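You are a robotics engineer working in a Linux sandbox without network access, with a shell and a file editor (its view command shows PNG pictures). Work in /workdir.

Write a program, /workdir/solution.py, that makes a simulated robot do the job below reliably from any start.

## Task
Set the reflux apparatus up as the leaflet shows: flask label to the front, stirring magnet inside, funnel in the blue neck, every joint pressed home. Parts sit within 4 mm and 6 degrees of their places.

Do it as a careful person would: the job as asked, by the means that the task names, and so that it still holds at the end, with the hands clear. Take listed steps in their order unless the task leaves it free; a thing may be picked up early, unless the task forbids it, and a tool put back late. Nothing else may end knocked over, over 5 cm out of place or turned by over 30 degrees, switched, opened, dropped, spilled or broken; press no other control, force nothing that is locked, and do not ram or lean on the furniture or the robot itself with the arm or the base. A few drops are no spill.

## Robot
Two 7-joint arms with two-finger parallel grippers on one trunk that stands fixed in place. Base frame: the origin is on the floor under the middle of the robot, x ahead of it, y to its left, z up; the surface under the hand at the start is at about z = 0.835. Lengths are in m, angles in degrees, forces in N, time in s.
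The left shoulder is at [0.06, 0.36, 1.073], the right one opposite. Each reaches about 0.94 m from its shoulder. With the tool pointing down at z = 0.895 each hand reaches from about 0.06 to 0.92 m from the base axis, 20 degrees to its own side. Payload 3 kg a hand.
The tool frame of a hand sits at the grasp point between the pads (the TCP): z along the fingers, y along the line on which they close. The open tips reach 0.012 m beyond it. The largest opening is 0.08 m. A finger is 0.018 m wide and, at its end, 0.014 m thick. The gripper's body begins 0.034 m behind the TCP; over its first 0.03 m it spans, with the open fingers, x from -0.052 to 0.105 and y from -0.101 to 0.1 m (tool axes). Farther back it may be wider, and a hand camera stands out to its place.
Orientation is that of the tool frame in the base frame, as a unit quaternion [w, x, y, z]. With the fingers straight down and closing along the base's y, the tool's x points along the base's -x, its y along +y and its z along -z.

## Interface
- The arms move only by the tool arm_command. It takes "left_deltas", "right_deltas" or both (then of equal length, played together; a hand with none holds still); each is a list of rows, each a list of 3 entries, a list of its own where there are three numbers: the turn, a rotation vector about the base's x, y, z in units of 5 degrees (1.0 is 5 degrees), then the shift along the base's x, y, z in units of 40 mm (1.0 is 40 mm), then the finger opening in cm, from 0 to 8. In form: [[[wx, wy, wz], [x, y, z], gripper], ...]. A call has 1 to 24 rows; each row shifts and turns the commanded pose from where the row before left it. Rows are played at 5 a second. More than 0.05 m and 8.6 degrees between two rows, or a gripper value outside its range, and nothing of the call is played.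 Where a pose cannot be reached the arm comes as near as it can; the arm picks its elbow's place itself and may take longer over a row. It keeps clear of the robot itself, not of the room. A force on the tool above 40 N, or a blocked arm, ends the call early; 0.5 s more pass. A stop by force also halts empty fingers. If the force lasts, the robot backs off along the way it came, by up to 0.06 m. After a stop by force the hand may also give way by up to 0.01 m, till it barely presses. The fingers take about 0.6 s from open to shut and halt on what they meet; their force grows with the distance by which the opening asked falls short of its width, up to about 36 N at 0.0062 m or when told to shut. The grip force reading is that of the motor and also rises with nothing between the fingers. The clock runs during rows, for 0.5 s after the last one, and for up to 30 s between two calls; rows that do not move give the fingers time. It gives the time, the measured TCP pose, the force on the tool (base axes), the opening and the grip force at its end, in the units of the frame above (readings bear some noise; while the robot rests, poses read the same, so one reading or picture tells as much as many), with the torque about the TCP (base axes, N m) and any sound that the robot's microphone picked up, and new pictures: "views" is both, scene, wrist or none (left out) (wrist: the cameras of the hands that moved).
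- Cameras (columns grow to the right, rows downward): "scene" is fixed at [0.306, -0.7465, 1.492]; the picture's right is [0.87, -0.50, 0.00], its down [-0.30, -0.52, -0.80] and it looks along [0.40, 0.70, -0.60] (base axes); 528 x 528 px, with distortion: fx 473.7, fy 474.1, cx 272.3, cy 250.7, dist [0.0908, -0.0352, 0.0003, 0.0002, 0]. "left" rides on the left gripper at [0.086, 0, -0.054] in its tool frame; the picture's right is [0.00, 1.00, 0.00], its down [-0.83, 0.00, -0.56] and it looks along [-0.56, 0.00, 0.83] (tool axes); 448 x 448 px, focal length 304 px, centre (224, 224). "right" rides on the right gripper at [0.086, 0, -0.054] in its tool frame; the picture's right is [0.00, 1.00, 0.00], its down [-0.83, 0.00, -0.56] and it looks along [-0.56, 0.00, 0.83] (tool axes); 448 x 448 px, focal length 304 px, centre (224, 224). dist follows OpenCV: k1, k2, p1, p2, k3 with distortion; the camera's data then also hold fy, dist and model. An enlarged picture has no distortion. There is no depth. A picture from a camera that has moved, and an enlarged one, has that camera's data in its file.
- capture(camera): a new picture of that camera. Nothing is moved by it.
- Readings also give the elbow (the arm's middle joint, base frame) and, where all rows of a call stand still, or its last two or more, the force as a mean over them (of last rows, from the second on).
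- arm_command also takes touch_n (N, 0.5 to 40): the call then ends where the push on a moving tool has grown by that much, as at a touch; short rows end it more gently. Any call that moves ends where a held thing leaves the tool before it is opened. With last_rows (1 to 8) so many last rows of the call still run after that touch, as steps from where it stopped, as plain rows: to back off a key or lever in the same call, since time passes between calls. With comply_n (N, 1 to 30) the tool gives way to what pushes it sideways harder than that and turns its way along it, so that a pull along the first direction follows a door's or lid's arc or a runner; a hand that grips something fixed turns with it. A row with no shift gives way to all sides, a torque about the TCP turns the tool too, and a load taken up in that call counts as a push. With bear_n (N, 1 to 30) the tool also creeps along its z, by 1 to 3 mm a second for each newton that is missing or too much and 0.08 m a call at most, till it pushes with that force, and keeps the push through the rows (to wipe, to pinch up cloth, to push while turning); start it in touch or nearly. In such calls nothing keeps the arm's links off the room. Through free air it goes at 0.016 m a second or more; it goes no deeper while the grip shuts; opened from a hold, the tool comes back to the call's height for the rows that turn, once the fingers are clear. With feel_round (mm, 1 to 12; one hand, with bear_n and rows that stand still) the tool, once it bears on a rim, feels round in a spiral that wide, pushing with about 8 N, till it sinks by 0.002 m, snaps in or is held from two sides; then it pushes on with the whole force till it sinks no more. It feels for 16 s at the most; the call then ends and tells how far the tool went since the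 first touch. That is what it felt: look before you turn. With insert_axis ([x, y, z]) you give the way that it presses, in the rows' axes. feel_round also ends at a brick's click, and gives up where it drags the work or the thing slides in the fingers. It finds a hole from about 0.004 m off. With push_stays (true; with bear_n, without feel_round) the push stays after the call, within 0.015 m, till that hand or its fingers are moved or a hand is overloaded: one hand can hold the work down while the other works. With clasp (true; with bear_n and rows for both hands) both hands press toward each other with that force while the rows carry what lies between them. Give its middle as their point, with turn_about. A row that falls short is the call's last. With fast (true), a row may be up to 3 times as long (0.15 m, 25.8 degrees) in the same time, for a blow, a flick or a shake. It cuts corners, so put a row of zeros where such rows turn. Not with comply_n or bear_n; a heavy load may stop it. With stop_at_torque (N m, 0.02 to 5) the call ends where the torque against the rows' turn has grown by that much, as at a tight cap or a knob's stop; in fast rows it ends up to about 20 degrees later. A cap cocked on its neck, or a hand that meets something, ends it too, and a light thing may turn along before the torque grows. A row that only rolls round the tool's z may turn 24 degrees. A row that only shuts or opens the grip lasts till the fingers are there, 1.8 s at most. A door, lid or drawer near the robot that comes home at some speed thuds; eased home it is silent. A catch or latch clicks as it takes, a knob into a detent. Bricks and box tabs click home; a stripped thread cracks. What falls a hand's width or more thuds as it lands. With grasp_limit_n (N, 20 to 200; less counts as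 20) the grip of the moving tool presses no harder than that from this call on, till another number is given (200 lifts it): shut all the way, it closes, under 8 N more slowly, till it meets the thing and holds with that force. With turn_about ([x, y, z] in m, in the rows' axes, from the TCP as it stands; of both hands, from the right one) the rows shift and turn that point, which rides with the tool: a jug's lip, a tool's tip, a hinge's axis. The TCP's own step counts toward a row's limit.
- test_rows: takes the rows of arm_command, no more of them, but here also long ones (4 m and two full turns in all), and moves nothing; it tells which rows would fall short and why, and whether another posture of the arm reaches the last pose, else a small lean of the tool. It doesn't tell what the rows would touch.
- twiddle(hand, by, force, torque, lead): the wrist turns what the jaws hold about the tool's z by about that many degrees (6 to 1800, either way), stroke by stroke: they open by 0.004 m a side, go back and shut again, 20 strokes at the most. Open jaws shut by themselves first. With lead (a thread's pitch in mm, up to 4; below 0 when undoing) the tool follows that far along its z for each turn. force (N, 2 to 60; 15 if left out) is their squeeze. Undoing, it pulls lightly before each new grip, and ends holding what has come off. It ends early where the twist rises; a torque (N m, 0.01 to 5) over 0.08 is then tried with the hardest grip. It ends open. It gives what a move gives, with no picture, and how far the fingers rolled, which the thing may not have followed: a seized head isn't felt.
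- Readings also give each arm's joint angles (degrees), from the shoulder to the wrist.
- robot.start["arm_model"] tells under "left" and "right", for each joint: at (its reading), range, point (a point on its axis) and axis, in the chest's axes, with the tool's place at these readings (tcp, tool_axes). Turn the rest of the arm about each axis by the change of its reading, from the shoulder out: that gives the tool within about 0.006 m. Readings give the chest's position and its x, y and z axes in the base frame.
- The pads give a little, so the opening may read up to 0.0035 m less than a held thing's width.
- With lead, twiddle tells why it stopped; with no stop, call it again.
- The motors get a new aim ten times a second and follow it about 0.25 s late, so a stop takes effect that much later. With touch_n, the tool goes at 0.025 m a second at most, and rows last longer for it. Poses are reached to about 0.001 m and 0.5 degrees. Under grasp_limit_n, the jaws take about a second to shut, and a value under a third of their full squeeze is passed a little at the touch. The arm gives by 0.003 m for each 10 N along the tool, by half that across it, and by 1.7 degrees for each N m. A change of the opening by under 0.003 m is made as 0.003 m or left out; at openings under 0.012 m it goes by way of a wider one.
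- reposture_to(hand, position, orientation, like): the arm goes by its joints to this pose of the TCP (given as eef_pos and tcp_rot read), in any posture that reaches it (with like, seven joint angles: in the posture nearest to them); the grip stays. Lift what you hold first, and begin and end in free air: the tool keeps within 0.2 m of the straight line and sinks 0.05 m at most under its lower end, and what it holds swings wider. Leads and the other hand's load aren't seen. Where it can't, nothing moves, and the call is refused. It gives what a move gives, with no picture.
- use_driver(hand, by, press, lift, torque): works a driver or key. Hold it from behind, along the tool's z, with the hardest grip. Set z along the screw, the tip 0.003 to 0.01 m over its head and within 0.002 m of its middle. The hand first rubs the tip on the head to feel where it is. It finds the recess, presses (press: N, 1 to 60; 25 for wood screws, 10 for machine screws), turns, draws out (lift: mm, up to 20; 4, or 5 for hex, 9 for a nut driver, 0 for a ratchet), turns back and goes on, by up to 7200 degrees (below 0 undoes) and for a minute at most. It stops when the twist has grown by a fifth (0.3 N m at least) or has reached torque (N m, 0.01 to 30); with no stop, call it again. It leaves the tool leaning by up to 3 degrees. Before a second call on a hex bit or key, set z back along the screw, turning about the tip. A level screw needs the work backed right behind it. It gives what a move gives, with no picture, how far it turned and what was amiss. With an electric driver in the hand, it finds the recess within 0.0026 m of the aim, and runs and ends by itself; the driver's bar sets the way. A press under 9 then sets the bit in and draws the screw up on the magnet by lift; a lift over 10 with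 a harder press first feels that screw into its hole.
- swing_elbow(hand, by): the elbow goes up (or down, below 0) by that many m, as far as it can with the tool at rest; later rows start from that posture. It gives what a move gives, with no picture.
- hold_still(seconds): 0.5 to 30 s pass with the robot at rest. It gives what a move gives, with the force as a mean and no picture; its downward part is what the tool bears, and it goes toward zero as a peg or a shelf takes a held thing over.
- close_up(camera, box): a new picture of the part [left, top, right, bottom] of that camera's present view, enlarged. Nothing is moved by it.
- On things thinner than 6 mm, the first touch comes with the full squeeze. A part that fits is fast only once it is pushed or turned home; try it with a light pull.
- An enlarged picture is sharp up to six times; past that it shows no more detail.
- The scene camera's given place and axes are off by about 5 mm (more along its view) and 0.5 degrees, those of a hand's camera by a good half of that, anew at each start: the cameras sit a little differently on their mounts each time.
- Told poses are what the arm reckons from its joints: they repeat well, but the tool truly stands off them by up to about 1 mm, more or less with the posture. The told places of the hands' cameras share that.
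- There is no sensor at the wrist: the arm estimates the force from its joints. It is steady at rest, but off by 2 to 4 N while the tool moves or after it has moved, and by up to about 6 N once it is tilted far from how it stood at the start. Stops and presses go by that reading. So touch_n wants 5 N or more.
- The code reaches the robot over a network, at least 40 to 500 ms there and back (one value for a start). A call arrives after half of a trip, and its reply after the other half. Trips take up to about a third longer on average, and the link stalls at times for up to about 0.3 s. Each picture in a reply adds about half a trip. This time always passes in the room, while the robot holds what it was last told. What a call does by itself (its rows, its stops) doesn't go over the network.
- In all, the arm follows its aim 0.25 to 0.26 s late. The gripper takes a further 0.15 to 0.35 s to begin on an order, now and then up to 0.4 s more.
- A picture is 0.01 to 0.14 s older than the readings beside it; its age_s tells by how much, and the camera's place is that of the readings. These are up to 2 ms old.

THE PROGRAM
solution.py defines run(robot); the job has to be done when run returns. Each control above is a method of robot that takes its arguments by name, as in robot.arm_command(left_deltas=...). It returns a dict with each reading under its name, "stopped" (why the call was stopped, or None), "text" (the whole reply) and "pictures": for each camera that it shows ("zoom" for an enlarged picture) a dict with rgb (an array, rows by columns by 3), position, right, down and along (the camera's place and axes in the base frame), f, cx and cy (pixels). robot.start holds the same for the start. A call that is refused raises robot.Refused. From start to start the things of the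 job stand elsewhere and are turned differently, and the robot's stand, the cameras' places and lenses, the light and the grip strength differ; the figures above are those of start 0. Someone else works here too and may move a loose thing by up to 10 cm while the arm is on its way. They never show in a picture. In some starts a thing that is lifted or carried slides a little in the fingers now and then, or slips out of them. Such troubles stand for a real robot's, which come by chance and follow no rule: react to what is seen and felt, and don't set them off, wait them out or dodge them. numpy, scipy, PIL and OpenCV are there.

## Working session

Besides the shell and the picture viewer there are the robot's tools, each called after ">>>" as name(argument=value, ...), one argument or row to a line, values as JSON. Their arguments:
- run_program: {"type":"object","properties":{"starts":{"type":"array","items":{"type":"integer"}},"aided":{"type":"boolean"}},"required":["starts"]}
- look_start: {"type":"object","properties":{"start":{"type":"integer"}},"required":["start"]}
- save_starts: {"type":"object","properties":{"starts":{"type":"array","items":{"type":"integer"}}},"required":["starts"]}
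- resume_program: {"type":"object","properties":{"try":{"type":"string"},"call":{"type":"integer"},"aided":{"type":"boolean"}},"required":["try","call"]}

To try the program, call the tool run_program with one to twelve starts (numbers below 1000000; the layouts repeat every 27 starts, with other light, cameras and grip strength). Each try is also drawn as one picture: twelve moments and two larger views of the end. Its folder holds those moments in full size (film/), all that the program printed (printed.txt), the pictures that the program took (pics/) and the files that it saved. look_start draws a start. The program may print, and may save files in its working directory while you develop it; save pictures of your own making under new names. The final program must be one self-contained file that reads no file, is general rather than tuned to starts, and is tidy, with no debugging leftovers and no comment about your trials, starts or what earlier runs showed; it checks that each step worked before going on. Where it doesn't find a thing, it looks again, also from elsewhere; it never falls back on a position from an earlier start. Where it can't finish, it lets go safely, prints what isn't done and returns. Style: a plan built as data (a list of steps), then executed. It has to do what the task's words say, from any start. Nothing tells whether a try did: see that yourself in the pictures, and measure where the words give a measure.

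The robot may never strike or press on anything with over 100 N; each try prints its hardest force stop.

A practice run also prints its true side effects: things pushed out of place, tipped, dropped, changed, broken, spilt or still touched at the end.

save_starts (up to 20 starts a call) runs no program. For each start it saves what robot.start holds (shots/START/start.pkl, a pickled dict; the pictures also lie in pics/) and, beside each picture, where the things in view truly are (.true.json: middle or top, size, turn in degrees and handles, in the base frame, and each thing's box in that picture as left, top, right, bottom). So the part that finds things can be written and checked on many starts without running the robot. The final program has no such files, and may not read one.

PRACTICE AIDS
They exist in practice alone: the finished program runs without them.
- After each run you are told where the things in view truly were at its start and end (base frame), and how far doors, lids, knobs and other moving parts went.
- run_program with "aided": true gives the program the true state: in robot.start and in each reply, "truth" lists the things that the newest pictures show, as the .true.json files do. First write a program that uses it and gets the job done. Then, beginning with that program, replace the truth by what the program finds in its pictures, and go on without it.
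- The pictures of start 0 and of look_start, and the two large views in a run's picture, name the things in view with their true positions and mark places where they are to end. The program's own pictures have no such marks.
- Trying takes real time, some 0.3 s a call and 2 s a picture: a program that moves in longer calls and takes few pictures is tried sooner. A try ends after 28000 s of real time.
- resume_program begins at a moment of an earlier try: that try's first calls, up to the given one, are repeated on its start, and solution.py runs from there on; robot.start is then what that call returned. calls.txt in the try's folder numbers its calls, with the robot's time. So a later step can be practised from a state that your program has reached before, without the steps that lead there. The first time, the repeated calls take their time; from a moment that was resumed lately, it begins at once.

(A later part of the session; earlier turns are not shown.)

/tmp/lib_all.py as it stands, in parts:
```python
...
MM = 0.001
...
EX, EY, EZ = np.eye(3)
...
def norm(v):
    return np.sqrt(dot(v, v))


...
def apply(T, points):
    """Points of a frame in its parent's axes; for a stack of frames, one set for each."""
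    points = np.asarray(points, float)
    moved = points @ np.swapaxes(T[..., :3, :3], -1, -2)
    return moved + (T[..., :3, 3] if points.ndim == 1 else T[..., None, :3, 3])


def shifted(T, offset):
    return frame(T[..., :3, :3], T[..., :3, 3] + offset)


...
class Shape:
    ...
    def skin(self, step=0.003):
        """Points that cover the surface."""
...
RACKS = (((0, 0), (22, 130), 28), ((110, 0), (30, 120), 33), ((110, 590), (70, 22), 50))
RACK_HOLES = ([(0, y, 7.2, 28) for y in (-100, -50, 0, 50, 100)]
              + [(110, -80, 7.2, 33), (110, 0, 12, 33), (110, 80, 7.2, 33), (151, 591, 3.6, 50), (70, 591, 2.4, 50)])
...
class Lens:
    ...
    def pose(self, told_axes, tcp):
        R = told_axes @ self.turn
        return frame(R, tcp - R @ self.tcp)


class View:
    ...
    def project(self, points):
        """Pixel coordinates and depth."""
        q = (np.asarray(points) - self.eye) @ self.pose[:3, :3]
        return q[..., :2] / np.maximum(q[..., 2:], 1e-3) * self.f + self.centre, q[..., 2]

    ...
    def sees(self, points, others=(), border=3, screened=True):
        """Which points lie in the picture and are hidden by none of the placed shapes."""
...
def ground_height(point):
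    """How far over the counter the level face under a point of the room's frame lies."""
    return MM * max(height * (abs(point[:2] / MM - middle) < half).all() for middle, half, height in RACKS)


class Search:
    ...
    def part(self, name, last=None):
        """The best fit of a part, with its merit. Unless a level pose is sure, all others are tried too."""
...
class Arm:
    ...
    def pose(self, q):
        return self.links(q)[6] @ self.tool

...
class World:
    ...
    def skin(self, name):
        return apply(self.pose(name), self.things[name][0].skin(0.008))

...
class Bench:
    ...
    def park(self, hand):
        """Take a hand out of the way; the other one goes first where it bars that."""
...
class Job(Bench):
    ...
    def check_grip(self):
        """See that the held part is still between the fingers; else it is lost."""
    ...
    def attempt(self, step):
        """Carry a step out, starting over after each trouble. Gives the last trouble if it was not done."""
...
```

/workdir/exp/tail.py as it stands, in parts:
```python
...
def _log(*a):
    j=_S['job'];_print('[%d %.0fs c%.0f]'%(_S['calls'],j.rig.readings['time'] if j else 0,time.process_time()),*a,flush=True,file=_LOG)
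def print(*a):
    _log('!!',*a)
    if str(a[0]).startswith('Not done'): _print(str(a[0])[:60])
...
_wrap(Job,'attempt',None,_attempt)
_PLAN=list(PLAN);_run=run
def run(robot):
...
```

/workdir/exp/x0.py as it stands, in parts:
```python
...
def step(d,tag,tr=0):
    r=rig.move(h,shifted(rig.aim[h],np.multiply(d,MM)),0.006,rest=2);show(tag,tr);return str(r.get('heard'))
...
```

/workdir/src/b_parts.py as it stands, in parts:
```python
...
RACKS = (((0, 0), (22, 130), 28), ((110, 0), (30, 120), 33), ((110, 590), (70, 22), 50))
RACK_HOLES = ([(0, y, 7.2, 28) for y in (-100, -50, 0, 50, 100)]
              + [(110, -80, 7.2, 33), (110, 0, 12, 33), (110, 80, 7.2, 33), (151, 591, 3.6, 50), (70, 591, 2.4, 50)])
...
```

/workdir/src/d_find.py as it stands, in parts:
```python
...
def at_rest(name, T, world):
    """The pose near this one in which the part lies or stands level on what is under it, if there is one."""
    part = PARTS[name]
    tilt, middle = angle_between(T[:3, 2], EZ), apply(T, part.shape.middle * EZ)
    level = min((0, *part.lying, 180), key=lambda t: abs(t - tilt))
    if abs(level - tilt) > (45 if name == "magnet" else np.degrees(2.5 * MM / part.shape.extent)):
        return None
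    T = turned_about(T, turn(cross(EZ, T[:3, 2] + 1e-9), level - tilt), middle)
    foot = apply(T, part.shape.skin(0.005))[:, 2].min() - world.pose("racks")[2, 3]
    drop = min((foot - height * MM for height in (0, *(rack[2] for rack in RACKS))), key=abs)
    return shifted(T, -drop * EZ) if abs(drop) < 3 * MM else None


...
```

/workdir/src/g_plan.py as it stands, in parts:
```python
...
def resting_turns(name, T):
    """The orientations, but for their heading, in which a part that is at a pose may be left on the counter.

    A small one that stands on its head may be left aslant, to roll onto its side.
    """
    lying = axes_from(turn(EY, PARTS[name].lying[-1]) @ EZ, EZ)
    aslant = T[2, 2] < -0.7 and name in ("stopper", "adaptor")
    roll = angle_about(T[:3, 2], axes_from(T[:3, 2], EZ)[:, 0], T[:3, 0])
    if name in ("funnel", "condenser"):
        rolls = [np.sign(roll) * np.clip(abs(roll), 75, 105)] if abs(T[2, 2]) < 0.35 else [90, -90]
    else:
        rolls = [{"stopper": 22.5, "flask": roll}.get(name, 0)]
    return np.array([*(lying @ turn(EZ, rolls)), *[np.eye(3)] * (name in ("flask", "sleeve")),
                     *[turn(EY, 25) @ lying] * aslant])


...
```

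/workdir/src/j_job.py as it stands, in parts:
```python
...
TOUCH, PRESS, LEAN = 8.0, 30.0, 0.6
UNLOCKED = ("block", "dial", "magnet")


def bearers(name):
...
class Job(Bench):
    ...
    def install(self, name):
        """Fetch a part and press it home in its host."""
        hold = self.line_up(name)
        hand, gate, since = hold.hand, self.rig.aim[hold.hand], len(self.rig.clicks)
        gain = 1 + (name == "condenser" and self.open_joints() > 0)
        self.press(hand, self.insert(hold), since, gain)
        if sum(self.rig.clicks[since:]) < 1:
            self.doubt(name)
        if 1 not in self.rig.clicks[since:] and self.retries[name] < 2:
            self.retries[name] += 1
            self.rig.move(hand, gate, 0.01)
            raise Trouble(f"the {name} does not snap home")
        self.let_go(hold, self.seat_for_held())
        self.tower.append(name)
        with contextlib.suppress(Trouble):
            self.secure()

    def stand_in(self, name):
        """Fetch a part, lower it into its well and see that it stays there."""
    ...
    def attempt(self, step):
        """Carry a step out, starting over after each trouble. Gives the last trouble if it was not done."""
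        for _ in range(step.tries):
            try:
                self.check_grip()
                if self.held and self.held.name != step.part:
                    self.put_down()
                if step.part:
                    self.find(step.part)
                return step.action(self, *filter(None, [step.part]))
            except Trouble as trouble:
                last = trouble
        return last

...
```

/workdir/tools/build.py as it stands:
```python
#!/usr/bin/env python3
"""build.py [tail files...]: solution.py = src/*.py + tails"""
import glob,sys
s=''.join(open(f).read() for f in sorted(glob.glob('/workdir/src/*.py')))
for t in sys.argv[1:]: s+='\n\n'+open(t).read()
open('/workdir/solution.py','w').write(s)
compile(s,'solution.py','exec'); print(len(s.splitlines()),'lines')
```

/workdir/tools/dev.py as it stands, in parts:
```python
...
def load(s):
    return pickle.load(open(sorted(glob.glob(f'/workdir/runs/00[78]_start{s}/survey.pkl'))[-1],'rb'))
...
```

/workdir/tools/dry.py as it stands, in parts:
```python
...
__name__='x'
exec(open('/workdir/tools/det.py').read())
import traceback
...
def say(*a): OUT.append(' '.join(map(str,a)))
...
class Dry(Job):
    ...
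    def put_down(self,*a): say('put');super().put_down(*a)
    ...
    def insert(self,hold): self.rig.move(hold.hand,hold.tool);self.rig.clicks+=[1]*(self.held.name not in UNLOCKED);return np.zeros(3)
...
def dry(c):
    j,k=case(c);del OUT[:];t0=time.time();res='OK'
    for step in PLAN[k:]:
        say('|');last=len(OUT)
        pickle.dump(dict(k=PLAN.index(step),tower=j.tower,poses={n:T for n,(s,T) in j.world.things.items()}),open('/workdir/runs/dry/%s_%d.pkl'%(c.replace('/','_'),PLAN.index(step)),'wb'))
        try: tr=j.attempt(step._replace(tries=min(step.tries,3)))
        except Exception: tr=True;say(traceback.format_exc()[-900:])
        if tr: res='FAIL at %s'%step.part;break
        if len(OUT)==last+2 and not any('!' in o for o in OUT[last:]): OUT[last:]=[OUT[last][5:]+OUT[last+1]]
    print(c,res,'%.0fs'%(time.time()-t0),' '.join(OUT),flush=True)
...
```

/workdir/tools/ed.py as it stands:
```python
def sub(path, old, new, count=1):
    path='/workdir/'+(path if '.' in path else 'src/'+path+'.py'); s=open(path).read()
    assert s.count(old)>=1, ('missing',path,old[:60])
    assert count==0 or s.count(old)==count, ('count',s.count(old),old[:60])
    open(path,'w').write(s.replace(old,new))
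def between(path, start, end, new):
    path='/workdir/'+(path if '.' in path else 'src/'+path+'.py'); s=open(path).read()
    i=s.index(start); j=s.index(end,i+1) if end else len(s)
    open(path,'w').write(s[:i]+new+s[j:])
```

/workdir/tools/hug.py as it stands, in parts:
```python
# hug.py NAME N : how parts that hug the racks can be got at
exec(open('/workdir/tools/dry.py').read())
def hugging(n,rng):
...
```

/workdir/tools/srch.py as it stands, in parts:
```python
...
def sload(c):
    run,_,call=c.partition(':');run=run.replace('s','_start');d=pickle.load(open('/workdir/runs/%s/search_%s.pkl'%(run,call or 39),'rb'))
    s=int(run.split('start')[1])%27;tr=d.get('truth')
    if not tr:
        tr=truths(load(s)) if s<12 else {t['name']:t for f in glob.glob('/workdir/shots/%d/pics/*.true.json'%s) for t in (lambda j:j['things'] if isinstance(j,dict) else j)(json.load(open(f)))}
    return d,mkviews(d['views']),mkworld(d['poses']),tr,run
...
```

```bash
cd /workdir && cat > /tmp/e1.py <<'EOF'
import sys; sys.path.insert(0,'/workdir/tools')
from ed import *
sub('g_plan','aslant = T[2, 2] < -0.7 and name in ("stopper", "adaptor")','aslant = bool(T[2, 2] < -0.7) and name in ("stopper", "adaptor")')
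sub('tools/dry.py','traceback.format_exc()[-900:]',"' / '.join(l.strip()[-70:] for l in traceback.format_exc().splitlines() if l.strip()[0] not in '~^')[-260:]")
EOF
python3 /tmp/e1.py; grep -n '\] \* (' src/*.py | cut -c1-170; (OMP_NUM_THREADS=1 nohup python3 -W ignore tools/dry.py -f 036_start{16,18,20,22,24,26}/world.pkl > /tmp/dryA.txt 2>&1 &) ; sleep 2; (OMP_NUM_THREADS=1 nohup python3 -W ignore tools/dry.py -f 036_start{15,17,19,21,23,25}/world.pkl > /tmp/dryB.txt 2>&1 &) ; for i in $(seq 56); do sleep 10; pgrep -f dry.py >/dev/null || break; done; cat /tmp/dryA.txt /tmp/dryB.txt
```

```text
src/d_find.py:129:        rows += [[*(cone[:3] + cone[3:6] * cone[6] * (k + 0.5) / count), cone[9]] for k in range(count)]
src/d_find.py:206:            line = tints.view.eye + rays[:, None] * ((TABLE + heights - tints.view.eye[2]) / rays[:, 2:])[..., None]
src/d_find.py:401:    turns = [np.eye(3), *[turn(EX, 180)] * (name in ("adaptor", "sleeve", "condenser"))]
src/g_plan.py:90:    return np.array([*(lying @ turn(EZ, rolls)), *[np.eye(3)] * (name in ("flask", "sleeve")),
src/g_plan.py:353:            behind = target + R[:, 2] * (target[2] - TABLE) / -R[2, 2]
036_start16/world.pkl OK 132s | take cond r6/0.5 put take dryi r0/0.3 put dragr0 99mm103d | flas l15/0.1>l15/0.0 | dial l47/0.2>l45/0.0 | take funn r102/0.4 put take magn r0/1.1 >r4/0.1 | adap r15/0.8>r75/0.2 | slee r0/0.3>r0/0.1 | ther l30/0.1>l30/0.0 | funn l30/0.2>l60/0.0 | nudge stop 2.0 40mm90d take stop r2/0.4 >r75/0.3 | cond r9/0.6>r90/0.0 | dryi r0/0.4>r90/0.0 | bung l2/0.2>l75/0.2 |
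036_start18/world.pkl FAIL at magnet 65s | take dryi r0/0.3 put dragr0 102mm164d | flas r0/0.1>r0/0.0 | dial r47/0.2>r45/0.0 | take slee r0/0.4 put !Hemmed the fingers cannot get at the magnet !Hemmed the fingers cannot get at the magnet !Hemmed the fingers cannot get at the magnet
036_start20/world.pkl FAIL at magnet 90s | take bung r2/0.3 put dragr0 108mm95d | flas r0/0.1>r0/0.0 | take dial l15/1.4S put take dial l47/0.2 >l45/0.0 | take slee r0/0.4 put take cond r30/0.5 put nudge dryi 1.8 119mm0d take dryi r15/0.4 put !Hemmed the fingers cannot get at the magnet !Hemmed the fingers cannot get at the magnet !Hemmed the fingers cannot get at the magnet
036_start22/world.pkl OK 79s | nudge cond 2.0 100mm15d take cond r7/1.3 put dragl0 32mm3d | flas l54/0.2>l45/0.2 | take dial l17/0.4 put take dial r47/0.2 >r45/0.0 | magn r0/1.0>r8/0.1 | adap r0/1.0>r90/0.4 | slee r0/0.3>r0/0.2 | ther l29/0.1>l30/0.0 | funn l96/0.2>l15/0.0 | stop l28/0.1>l45/0.2 | cond r17/0.5>r75/0.0 | nudge dryi 2.0 80mm0d take dryi r0/0.3 >r90/0.0 | bung r2/0.2>r75/0.2 |
036_start24/world.pkl OK 103s | take funn l60/0.3 put nudge dryi 2.0 70mm0d take dryi r0/0.3 put dragr0 124mm87d | flas r49/0.2>r45/0.0 | dial l47/0.2>l45/0.1 | magn r0/1.0>r0/0.0 | adap r0/0.6>r90/0.4 | slee r0/0.3>r0/0.1 | ther l15/0.0>l15/0.0 | funn l30/0.3>l60/0.0 | stop r28/0.2>r45/0.2 | cond r7/1.3>r90/0.0 | dryi r0/0.3>r90/0.0 | bung r17/0.2>r60/0.3 |
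036_start15/world.pkl OK 138s | take flas l0/0.1 put dragl0 14mm162d | flas l0/0.1>l0/0.0 | dial r18/1.0>r90/0.0 | magn r0/1.0>r4/0.1 | take funn r75/0.5 put take adap r0/0.9S put take adap r15/0.3 >r75/0.2 | slee r0/0.3>r0/0.1 | ther l14/0.0>l15/0.0 | funn r21/0.7>r75/0.1 | stop r31/0.9>r45/0.0 | cond r18/0.8>r75/0.0 | nudge dryi 2.0 99mm15d take dryi r0/0.3 >r90/0.0 | bung r2/0.3>r75/0.2 |
036_start17/world.pkl OK 117s | take stop l2/0.4 put dragl0 69mm104d !limit dragr0 56mm43d | take flas l22/0.6 put take flas l0/0.1 >l0/0.0 | take dial l2/0.9S put take dial l17/0.2 >l75/0.0 | magn r0/1.0>r1/0.0 | take adap r15/0.6 put take adap r45/0.5 >r45/0.1 | slee r0/0.3>r0/0.1 | ther l15/0.0>l15/0.0 | funn l61/0.2>l60/0.0 | stop l0/0.5>l90/0.1 | nudge cond 2.0 160mm0d take cond r4/0.3 put take cond r4/0.9 >r90/0.0 | dryi r0/0.4>r90/0.0 | bung l2/0.2>l75/0.2 |
036_start19/world.pkl OK 97s | nudge bung 2.0 0mm45d take bung l13/0.2 put dragr0 56mm113d | flas l30/0.6>l90/0.2 | dial l2/0.3>l90/0.0 | magn r0/1.0>r1/0.0 | nudge adap 1.9 0mm60d take adap r0/0.5 >r90/0.4 | slee r0/0.3>r0/0.1 | ther l14/0.0>l15/0.0 | funn r1/0.1>r0/0.0 | stop r2/0.5>r75/0.1 | cond r10/1.2>r90/0.0 | dryi r0/0.3>r90/0.0 | bung l15/0.3>l75/0.2 |
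036_start21/world.pkl FAIL at magnet 75s | take dial r2/0.3 put dragr0 57mm66d | flas r0/0.1>r0/0.0 | dial r47/0.2>r45/0.0 | take slee r0/0.4 put nudge stop 1.9 10mm15d take stop r2/0.4 put !Hemmed the fingers cannot get at the magnet !Hemmed the fingers cannot get at the magnet !Hemmed the fingers cannot get at the magnet
036_start23/world.pkl OK 118s | take flas l47/0.6 put take dial r36/0.2 put dragl15 218mm37d | flas l0/0.1>l0/0.0 | dial r47/0.2>r45/0.0 | magn r0/1.0>r3/0.0 | take adap r15/1.3 put take adap r0/0.3 >r90/0.2 | slee r0/0.3>r0/0.1 | ther l15/0.0>l15/0.0 | funn r60/0.1>r60/0.0 | nudge stop 1.8 25mm90d take stop r16/0.2 >r75/0.3 | cond r6/0.6>r90/0.2 | take dryi r8/0.6S put take dryi r0/0.3 >r90/0.0 | bung r17/1.1>r60/0.1 |
```

```bash
cd /workdir && cat > /tmp/q.py <<'EOF'
import sys,pickle,numpy as np
exec(open('/workdir/tools/srch.py').read().split("if sys.argv[0]")[0])
ims=[]
for c in ['036s%d'%s for s in range(15,27)]+['035s%d'%s for s in (28,30,31,32,33,34,35,36,37,38,40,41)]:
    d,V,W,tr,run=sload(c);w=pickle.load(open('/workdir/runs/%s/world.pkl'%run,'rb'))['poses'];room=w['racks'][:3,3]
    t=tr['stirring magnet'];T=w['magnet']
    print(c,'truth',((np.array(t['centre'])-room)*1e3).round(1),t.get('tilt'),t.get('yaw'),t.get('size'),'fit',((T[:3,3]-room)*1e3).round(1),T[:3,2].round(2))
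    if c in('036s18','036s20','036s21','035s35'):
        row=[]
        for v in sorted([v for v in V if v.sees(T[None,:3,3],border=20)[0]],key=lambda v:norm(v.eye-T[:3,3]))[:4]:
            u=v.project(T[:3,3])[0].astype(int);u=np.clip(u,24,424);row.append(cv2.resize(v.rgb[u[1]-24:u[1]+24,u[0]-24:u[0]+24],(240,240),interpolation=cv2.INTER_CUBIC))
        ims.append(np.hstack(row+[np.zeros((240,240,3),np.uint8)]*(4-len(row))))
cv2.imwrite('/tmp/m.png',np.vstack(ims)[...,::-1])
EOF
python3 -W ignore /tmp/q.py; tail -n 1 /tmp/dryA.txt /tmp/dryB.txt
```

```text
036s15 truth [  -0.3 -100.1   31.8] 0 -90.0 [0.019, 0.01, 0.01] fit [  -0.  -100.1   32.6] [ 0.   -1.   -0.01]
036s16 truth [  10.9 -118.5   32.9] 0 127.0 [0.019, 0.01, 0.01] fit [  11.1 -118.3   32.8] [-0.6   0.8   0.01]
036s17 truth [ -10.4 -112.    32.1] 0 -65.0 [0.019, 0.01, 0.01] fit [ -11.  -110.4   32.8] [-0.48  0.88  0.01]
036s18 truth [  -1.1 -100.    31.6] 0 -90.0 [0.019, 0.01, 0.01] fit [ -1.3 -99.9  30.8] [-0.2  -0.66 -0.72]
036s19 truth [ -0.  -99.4  31. ] 0 -90.0 [0.019, 0.01, 0.01] fit [  -0.3 -100.6   31.8] [-0.01 -1.   -0.  ]
036s20 truth [  0.8 -99.2  32.2] 0 -90.0 [0.019, 0.01, 0.01] fit [  -0.2 -100.1   30.4] [-0.02 -0.69  0.72]
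036s21 truth [  -0.6 -100.2   33.2] 0 -90.0 [0.019, 0.01, 0.01] fit [  -1.9 -101.1   29.7] [ 0.29 -0.44  0.85]
036s22 truth [  0.8 -99.9  32.5] 0 -90.0 [0.019, 0.01, 0.01] fit [ -0.4 -99.8  32.9] [-0.01 -1.   -0.01]
036s23 truth [   0.1 -100.3   32.6] 0 -90.0 [0.019, 0.01, 0.01] fit [  -0.2 -100.2   32.6] [ 0.  1. -0.]
036s24 truth [-13.8 -88.7  32.7] 0 -8.0 [0.019, 0.01, 0.01] fit [-13.9 -87.6  32.7] [-0.99  0.14  0.  ]
036s25 truth [  -7.  -113.8   32.3] 0 11.0 [0.019, 0.01, 0.01] fit [  -6.3 -113.6   32.4] [ 0.98  0.2  -0.  ]
036s26 truth [  -0.1 -100.    32.3] 0 -90.0 [0.019, 0.01, 0.01] fit [  -0.3 -100.    32.3] [-0. -1. -0.]
035s28 truth [  0.9 -75.4  33.2] 0 -90.0 [0.019, 0.01, 0.01] fit [  1.1 -74.9  32.2] [0.05 1.   0.  ]
035s30 truth [ 3.4 32.9 32.2] 0 132.0 [0.019, 0.01, 0.01] fit [ 3.3 33.2 33.1] [-0.65  0.76  0.01]
035s31 truth [-9.2 13.3 32.6] 0 -9.0 [0.019, 0.01, 0.01] fit [-9.3 13.3 34.3] [-0.98  0.18  0.  ]
035s32 truth [-10.3  -3.6  32.3] 0 -69.0 [0.019, 0.01, 0.01] fit [-12.   -2.3  33.5] [ 0.5  -0.86 -0.  ]
035s33 truth [   0.  -100.8   33.3] 0 -90.0 [0.019, 0.01, 0.01] fit [  -0.4 -100.2   32.3] [-0.02 -1.   -0.  ]
035s34 truth [   0.1 -100.1   33. ] 0 -90.0 [0.019, 0.01, 0.01] fit [  -0.4 -100.1   32.4] [-0.02 -1.   -0.  ]
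035s35 truth [ -0.2 -99.8  32.8] 0 -90.0 [0.019, 0.01, 0.01] fit [  0.4 -98.8  29.6] [-0.14  0.47  0.87]
035s36 truth [  0.3 -99.9  32.7] 0 -90.0 [0.019, 0.01, 0.01] fit [ -0.4 -99.8  32.6] [-0.02 -1.   -0.  ]
035s37 truth [  7.  -81.4  32.9] 0 -172.0 [0.019, 0.01, 0.01] fit [  6.8 -81.9  36.2] [-0.99 -0.14 -0.01]
035s38 truth [ -0.2 -99.6  32.7] 0 -90.0 [0.019, 0.01, 0.01] fit [  -0.4 -100.    32. ] [ 0.01 -1.   -0.  ]
035s40 truth [ -1.4 -99.5  32.5] 0 -90.0 [0.019, 0.01, 0.01] fit [  -0.3 -100.5   32.2] [0.03 1.   0.  ]
035s41 truth [  -0.  -100.3   32.6] 0 -90.0 [0.019, 0.01, 0.01] fit [ -0.4 -99.8  32.5] [-0.04 -1.   -0.01]
==> /tmp/dryA.txt <==
036_start24/world.pkl OK 103s | take funn l60/0.3 put nudge dryi 2.0 70mm0d take dryi r0/0.3 put dragr0 124mm87d | flas r49/0.2>r45/0.0 | dial l47/0.2>l45/0.1 | magn r0/1.0>r0/0.0 | adap r0/0.6>r90/0.4 | slee r0/0.3>r0/0.1 | ther l15/0.0>l15/0.0 | funn l30/0.3>l60/0.0 | stop r28/0.2>r45/0.2 | cond r7/1.3>r90/0.0 | dryi r0/0.3>r90/0.0 | bung r17/0.2>r60/0.3 |

==> /tmp/dryB.txt <==
036_start23/world.pkl OK 118s | take flas l47/0.6 put take dial r36/0.2 put dragl15 218mm37d | flas l0/0.1>l0/0.0 | dial r47/0.2>r45/0.0 | magn r0/1.0>r3/0.0 | take adap r15/1.3 put take adap r0/0.3 >r90/0.2 | slee r0/0.3>r0/0.1 | ther l15/0.0>l15/0.0 | funn r60/0.1>r60/0.0 | nudge stop 1.8 25mm90d take stop r16/0.2 >r75/0.3 | cond r6/0.6>r90/0.2 | take dryi r8/0.6S put take dryi r0/0.3 >r90/0.0 | bung r17/1.1>r60/0.1 |
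```

View /tmp/m.png

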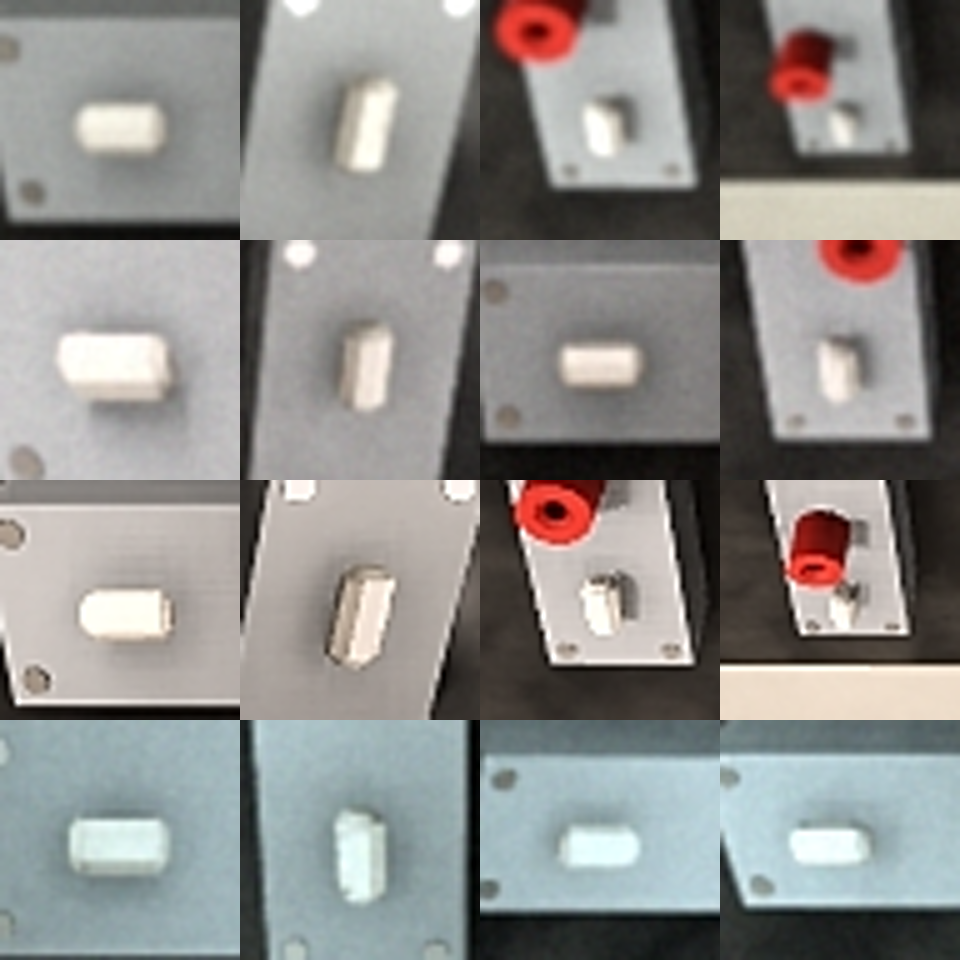

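```bash
cd /workdir && cat > /tmp/q.py <<'EOF'
import sys,pickle,numpy as np
exec(open('/workdir/tools/srch.py').read().split("if sys.argv[0]")[0])
ims=[]
for c in ['036s16','036s24','035s30','035s31','035s32','036s17']:
    d,V,W,tr,run=sload(c);room=W.pose('racks')[:3,3]
    v=min([v for v in V if v.sees(room+np.array([(0,.1,.03),(0,-.1,.03)]),border=5).all()],key=lambda v:norm((v.eye-room)[:2]))
    X,Y=np.meshgrid(np.arange(150,-30,-.4),np.arange(140,-140,-.4),indexing='ij')
    P=room+np.stack([X,Y,0*X+29],-1)*1e-3;u=v.project(P)[0].astype(np.float32)-.5
    im=cv2.remap(v.rgb,u[...,0],u[...,1],cv2.INTER_CUBIC)
    for x,y,r,_ in RACK_HOLES: cv2.circle(im,(int((140-y)/.4),int((150-x)/.4)),int(r/.4)+4,(255,0,255),1)
    ims.append(im)
cv2.imwrite('/tmp/m.png',cv2.resize(np.vstack([np.hstack(ims[k:k+2]) for k in (0,2,4)]),None,fx=.75,fy=.75,interpolation=cv2.INTER_AREA)[...,::-1])
EOF
python3 -W ignore /tmp/q.py
```

```text
(no output)
```

View /tmp/m.png

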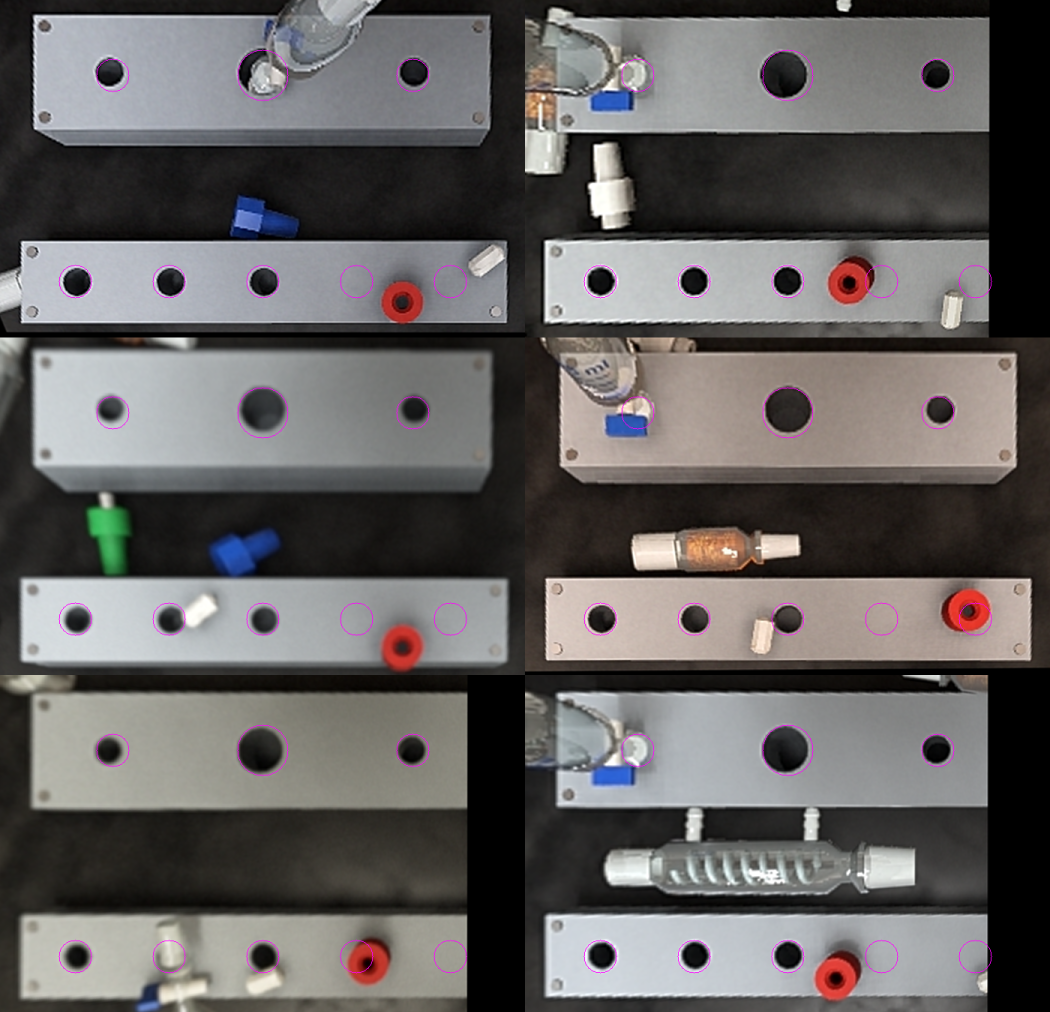

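```bash
cd /workdir && sed -i 's/for y in (-100, -50, 0, 50, 100)\]/for y in (0, 50, 100)]/' src/b_parts.py && tail -n 1 /tmp/dryA.txt /tmp/dryB.txt | cut -c1-600; (OMP_NUM_THREADS=1 python3 -W ignore tools/srch.py -v 036s18 036s20 | grep -o "^036s..\|[!?]*magn[^;]*" ; OMP_NUM_THREADS=1 python3 -W ignore tools/dry.py -f 036_start{18,20}/world.pkl) > /tmp/A.txt 2>&1 & sleep 2; cd /workdir; (OMP_NUM_THREADS=1 python3 -W ignore tools/srch.py -v 036s21 035s35 035s37| grep -o "^03.s..\|[!?]*magn[^;]*" ; OMP_NUM_THREADS=1 python3 -W ignore tools/dry.py -f 036_start21/world.pkl 035_start35/world.pkl) > /tmp/B.txt 2>&1; wait; cat /tmp/A.txt /tmp/B.txt
```

```text
==> /tmp/dryA.txt <==
036_start26/world.pkl OK 129s | take funn l7/1.1S put dragr0 94mm178d | flas r32/0.3>r60/0.0 | dial l13/0.5>l105/0.0 | magn r0/1.0>r0/0.0 | adap r0/0.9>r90/0.2 | slee r30/0.5>r30/0.1 | ther l15/0.0>l15/0.0 | funn r46/0.5>r45/0.0 | nudge stop 2.0 50mm0d take stop r2/0.3 >r75/0.1 | cond r0/0.2>r0/0.0 | dryi r0/0.3>r90/0.0 | nudge bung 0.4 31mm15d nudge bung 2.0 20mm75d take bung r2/0.5 >r75/0.4 |

==> /tmp/dryB.txt <==
036_start23/world.pkl OK 118s | take flas l47/0.6 put take dial r36/0.2 put dragl15 218mm37d | flas l0/0.1>l0/0.0 | dial r47/0.2>r45/0.0 | magn r0/1.0>r3/0.0 | take adap r15/1.3 put take adap r0/0.3 >r90/0.2 | slee r0/0.3>r0/0.1 | ther l15/0.0>l15/0.0 | funn r60/0.1>r60/0.0 | nudge stop 1.8 25mm90d take stop r16/0.2 >r75/0.3 | cond r6/0.6>r90/0.2 | take dryi r8/0.6S put take dryi r0/0.3 >r90/0.0 | bung r17/1.1>r60/0.1 |
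036s18
magn q0.64 m0.50 e1/0d
036s20
magn q0.56 m0.47 e1/0d
036_start18/world.pkl OK 102s | take dryi r0/0.3 put dragr0 102mm164d | flas r0/0.1>r0/0.0 | dial r47/0.2>r45/0.0 | magn r0/1.0>r4/0.1 | adap r0/0.5>r90/0.2 | slee r0/0.3>r0/0.1 | ther r14/0.0>r15/0.0 | funn r1/0.1>r0/0.0 | stop r2/0.3>r75/0.2 | cond r16/0.6>r75/0.1 | dryi l0/0.3>l90/0.0 | bung r2/0.2>r75/0.2 |
036_start20/world.pkl OK 90s | take bung r2/0.3 put dragr0 108mm95d | flas r0/0.1>r0/0.0 | take dial l15/1.4S put take dial l47/0.2 >l45/0.0 | magn r0/1.0>r2/0.0 | adap r0/0.7>r90/0.7 | slee r0/0.3>r0/0.1 | ther l29/0.1>l30/0.0 | funn r0/0.1>r0/0.0 | stop r2/0.2>r75/0.1 | cond r16/0.4>r75/0.0 | nudge dryi 2.0 119mm0d take dryi r0/0.4 >r90/0.0 | bung l0/0.4>l90/0.2 |
036s21
magn q0.67 m0.52 e1/0d
035s35
magn q0.60 m0.54 e0/0d
035s37
magn q0.60 m0.47 e3/0d
036_start21/world.pkl OK 112s | take dial r2/0.3 put dragr0 57mm66d | flas r0/0.1>r0/0.0 | dial r47/0.2>r45/0.0 | magn r0/1.1>r6/0.1 | adap r0/0.4>r90/0.2 | slee r0/0.3>r0/0.1 | ther r14/0.0>r15/0.0 | funn r31/0.7>r60/0.4 | nudge stop 1.9 10mm15d take stop r2/0.2 >r75/0.3 | take cond r1/0.2 put take cond r30/0.3 >r60/0.1 | dryi r0/0.3>r90/0.0 | nudge bung 2.0 25mm75d take bung r13/0.3 >r90/0.2 |
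035_start35/world.pkl OK 100s | take dryi r15/0.8 put dragr0 96mm62d | flas l0/0.1>l0/0.0 | dial l17/0.3>l75/0.0 | magn r0/1.0>r3/0.1 | nudge adap 2.0 18mm45d take adap r0/0.4 >r90/0.4 | slee r0/0.3>r0/0.1 | ther l13/0.0>l15/0.0 | take funn r22/0.5S put take funn r31/1.3 >r60/0.6 | stop r43/0.3>r30/0.2 | take cond r20/1.3S put take cond r6/0.6 >r90/0.2 | dryi r0/0.4>r90/0.0 | bung r2/0.2>r75/0.2 |
```

```bash
cd /workdir && pgrep -af dry.py; tail -n 1 /tmp/dryB.txt | cut -c1-700; cat > /tmp/e1.py <<'EOF'
import sys; sys.path.insert(0,'/workdir/tools')
from ed import *
sub('d_find','''    foot = apply(T, part.shape.skin(0.005))[:, 2].min() - world.pose("racks")[2, 3]
    drop = min((foot - height * MM for height in (0, *(rack[2] for rack in RACKS))), key=abs)
    return shifted(T, -drop * EZ) if abs(drop) < 3 * MM else None
''','''    room = world.pose("racks")[:3, 3]
    drop = apply(T, part.shape.skin(0.005))[:, 2].min() - room[2] - ground_height(middle - room)
    return shifted(T, -drop * EZ) if abs(drop) < (4 if name == "magnet" else 3) * MM else None
''')
EOF
python3 /tmp/e1.py
```

```text
036_start25/world.pkl OK 99s | take flas r43/0.2 put dragr0 190mm93d | flas r66/0.2>r30/0.0 | take dial l7/0.7S put take dial l47/0.2 >l45/0.0 | magn r0/1.0>r3/0.0 | adap r30/0.6>r60/0.2 | slee r0/0.3>r0/0.1 | ther l31/0.1>l30/0.0 | funn r1/0.1>r0/0.0 | stop r2/0.2>r75/0.3 | cond r90/0.1>r0/0.0 | dryi r0/0.3>r90/0.0 | bung r2/0.2>r75/0.2 |
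```

```bash
cd /workdir && cat > /tmp/e1.py <<'EOF'
import sys; sys.path.insert(0,'/workdir/tools')
from ed import *
sub('j_job','''            except Trouble as trouble:
                last = trouble
''','''            except SETBACKS as trouble:
                last = trouble
''')
sub('j_job','''UNLOCKED = ("block", "dial", "magnet")
''','''UNLOCKED = ("block", "dial", "magnet")
SETBACKS = (Trouble, LookupError, ValueError)  # The last two come of a part that is struck off and of a fit that breaks down.
''')
sub('j_job','''        with contextlib.suppress(Trouble):
            self.check_grip()
            if self.held:
                self.put_down()''','''        with contextlib.suppress(*SETBACKS):
            self.check_grip()
            if self.held:
                self.put_down()''')
sub('j_job','''            with contextlib.suppress(Trouble):
                self.park(hand)''','''            with contextlib.suppress(*SETBACKS):
                self.park(hand)''')
sub('exp/tail.py','_PLAN=list(PLAN);','''def _logged(f):
    def g(*a):
        try: return f(*a)
        except Trouble: raise
        except Exception: _log('!! BUG',traceback.format_exc()[-1200:]);raise
    return g
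PLAN=[s._replace(action=_logged(s.action)) for s in PLAN]
_PLAN=list(PLAN);''')
sub('tools/dry.py','try: tr=j.attempt(step._replace(tries=min(step.tries,3)))','try: tr=j.attempt(step._replace(tries=min(step.tries,3)));tr and not isinstance(tr,Trouble) and say("BUG",repr(tr))')
EOF
python3 /tmp/e1.py; grep -n "STEP\|!!\|nudge\|search stopper" runs/035_start31/log.txt | tail -22 | cut -c1-150; ls runs/035_start31/*.pkl | tail -30 | xargs -n1 basename | tr '\n' ' '
```

```text
403:[826 1349s c460] !! Replan the plan no longer fits
477:[913 1484s c494] STEP stopper into the funnel
483:[931 1521s c506] !! Trouble the fingers missed the stopper
484:[956 1553s c511]   search stopper 3 q0.77 m0.70 [ 642.  -174.1  847.4] [-0.82  0.57 -0.01] -129 err[ 0 -1  0]
485:[956 1553s c521]  nudge stopper right 2.00 5 30.0mm 15.0d
489:[969 1586s c522] !! Trouble the stopper is not where it was
490:[981 1601s c525]   search stopper 3 q0.48 m0.37 [ 622.3 -164.7  863.6] [ 0.25  0.2  -0.95] -26 err[-4 -4 11]
491:[995 1619s c536]   search stopper 6 q0.72 m0.59 [ 625.9 -161.8  852.9] [ 0.    0.01 -1.  ] 14 err[ 0 -1  0]
534:[1053 1749s c581] !! Hemmed the fingers cannot get at the stopper
535:[1074 1783s c586]   search stopper 3 q0.73 m0.60 [ 625.9 -161.7  853. ] [ 0.01 -0.   -1.  ] -27 err[ 0 -1  0]
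536:[1074 1783s c594] !! Hemmed the fingers cannot get at the stopper
537:[1086 1806s c598]   search stopper 3 q0.72 m0.58 [ 625.8 -161.6  853.2] [-0.  0. -1.] -27 err[ 0 -1  0]
538:[1086 1806s c605] !! Hemmed the fingers cannot get at the stopper
539:[1098 1829s c610]   search stopper 3 q0.75 m0.60 [ 625.9 -161.6  853.2] [ 0.  0. -1.] 16 err[ 0 -1  0]
540:[1098 1829s c618] !! Hemmed the fingers cannot get at the stopper
541:[1110 1852s c621]   search stopper 3 q0.75 m0.58 [ 625.9 -161.6  853.2] [ 0.01 -0.   -1.  ] 18 err[ 0 -1  0]
542:[1110 1852s c630] !! Hemmed the fingers cannot get at the stopper
543:[1123 1877s c634]   search stopper 3 q0.74 m0.58 [ 625.8 -161.8  853.2] [ 0.01 -0.   -1.  ] 16 err[ 0 -1  0]
544:[1123 1877s c642] !! Hemmed the fingers cannot get at the stopper
545:[1135 1900s c649]   search stopper 3 q0.75 m0.58 [ 625.7 -161.8  853.2] [ 0.01 -0.01 -1.  ] 17 err[ 0 -1  0]
546:[1135 1900s c656] !! Hemmed the fingers cannot get at the stopper
547:[1135 1900s c656] !! Not done, because the fingers cannot get at the stopper: stopper into the funnel; condenser into the middle neck; drying tube
sub_118.pkl sub_136.pkl sub_148.pkl sub_162.pkl sub_172.pkl sub_196.pkl sub_210.pkl sub_273.pkl sub_291.pkl sub_304.pkl sub_363.pkl sub_399.pkl sub_522.pkl sub_538.pkl sub_552.pkl sub_570.pkl sub_620.pkl sub_708.pkl sub_783.pkl sub_799.pkl sub_812.pkl sub_819.pkl sub_826.pkl sub_839.pkl sub_849.pkl sub_86.pkl sub_913.pkl sub_956.pkl sub_995.pkl world.pkl 
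```

```bash
cd /workdir && sed -n 477,484p runs/035_start31/log.txt | cut -c1-150; (OMP_NUM_THREADS=1 python3 -W ignore tools/dry.py -f 035_start31/sub_995.pkl > /tmp/A.txt 2>&1 &); sleep 2; OMP_NUM_THREADS=1 python3 -W ignore tools/dry.py 036_start24/world.pkl; cat /tmp/A.txt
```

```text
[913 1484s c494] STEP stopper into the funnel
[913 1484s c504]  take stopper left tilt50 cost0.44 key(True, 58, 0) open33
[924 1511s c505]   refit stopper q0.61 1.6mm 12.7d err[-5 -3 12]
[927 1514s c505]   refit stopper q0.55 2.6mm 5.0d err[-4 -2  9]
[929 1517s c506]   refit stopper q0.30 2.8mm 18.0d err[-2 -3 10]
[929 1517s c506]   refit stopper q0.32 3.3mm 16.8d err[-1 -4 10]
[931 1521s c506] !! Trouble the fingers missed the stopper
[956 1553s c511]   search stopper 3 q0.77 m0.70 [ 642.  -174.1  847.4] [-0.82  0.57 -0.01] -129 err[ 0 -1  0]
036_start24/world.pkl OK 143s | take funn l60/0.3 put nudge dryi 2.0 70mm0d take dryi r0/0.3 put dragr0 124mm87d | flas r49/0.2>r45/0.0 | dial l47/0.2>l45/0.1 | magn r0/1.0>r0/0.0 | adap r0/0.6>r90/0.4 | slee r0/0.3>r0/0.1 | ther l15/0.0>l15/0.0 | funn l30/0.3>l60/0.0 | stop r28/0.2>r45/0.2 | cond r7/1.3>r90/0.0 | dryi r0/0.3>r90/0.0 | bung r17/0.2>r60/0.3 |
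035_start31/sub_995.pkl OK 39s | take stop l30/0.6S put take stop l25/0.3 >l90/0.3 | cond r5/0.4>r90/0.0 | nudge dryi 2.0 110mm0d take dryi r0/0.3 >r90/0.0 | bung l47/0.2>l30/0.1 |
```

```bash
cd /workdir && rm -f resume.txt && python3 tools/build.py exp/tail.py && python3 -m pyflakes solution.py 2>/dev/null | head; cp -r src src_bak_1000
```

```text
3069 lines
```

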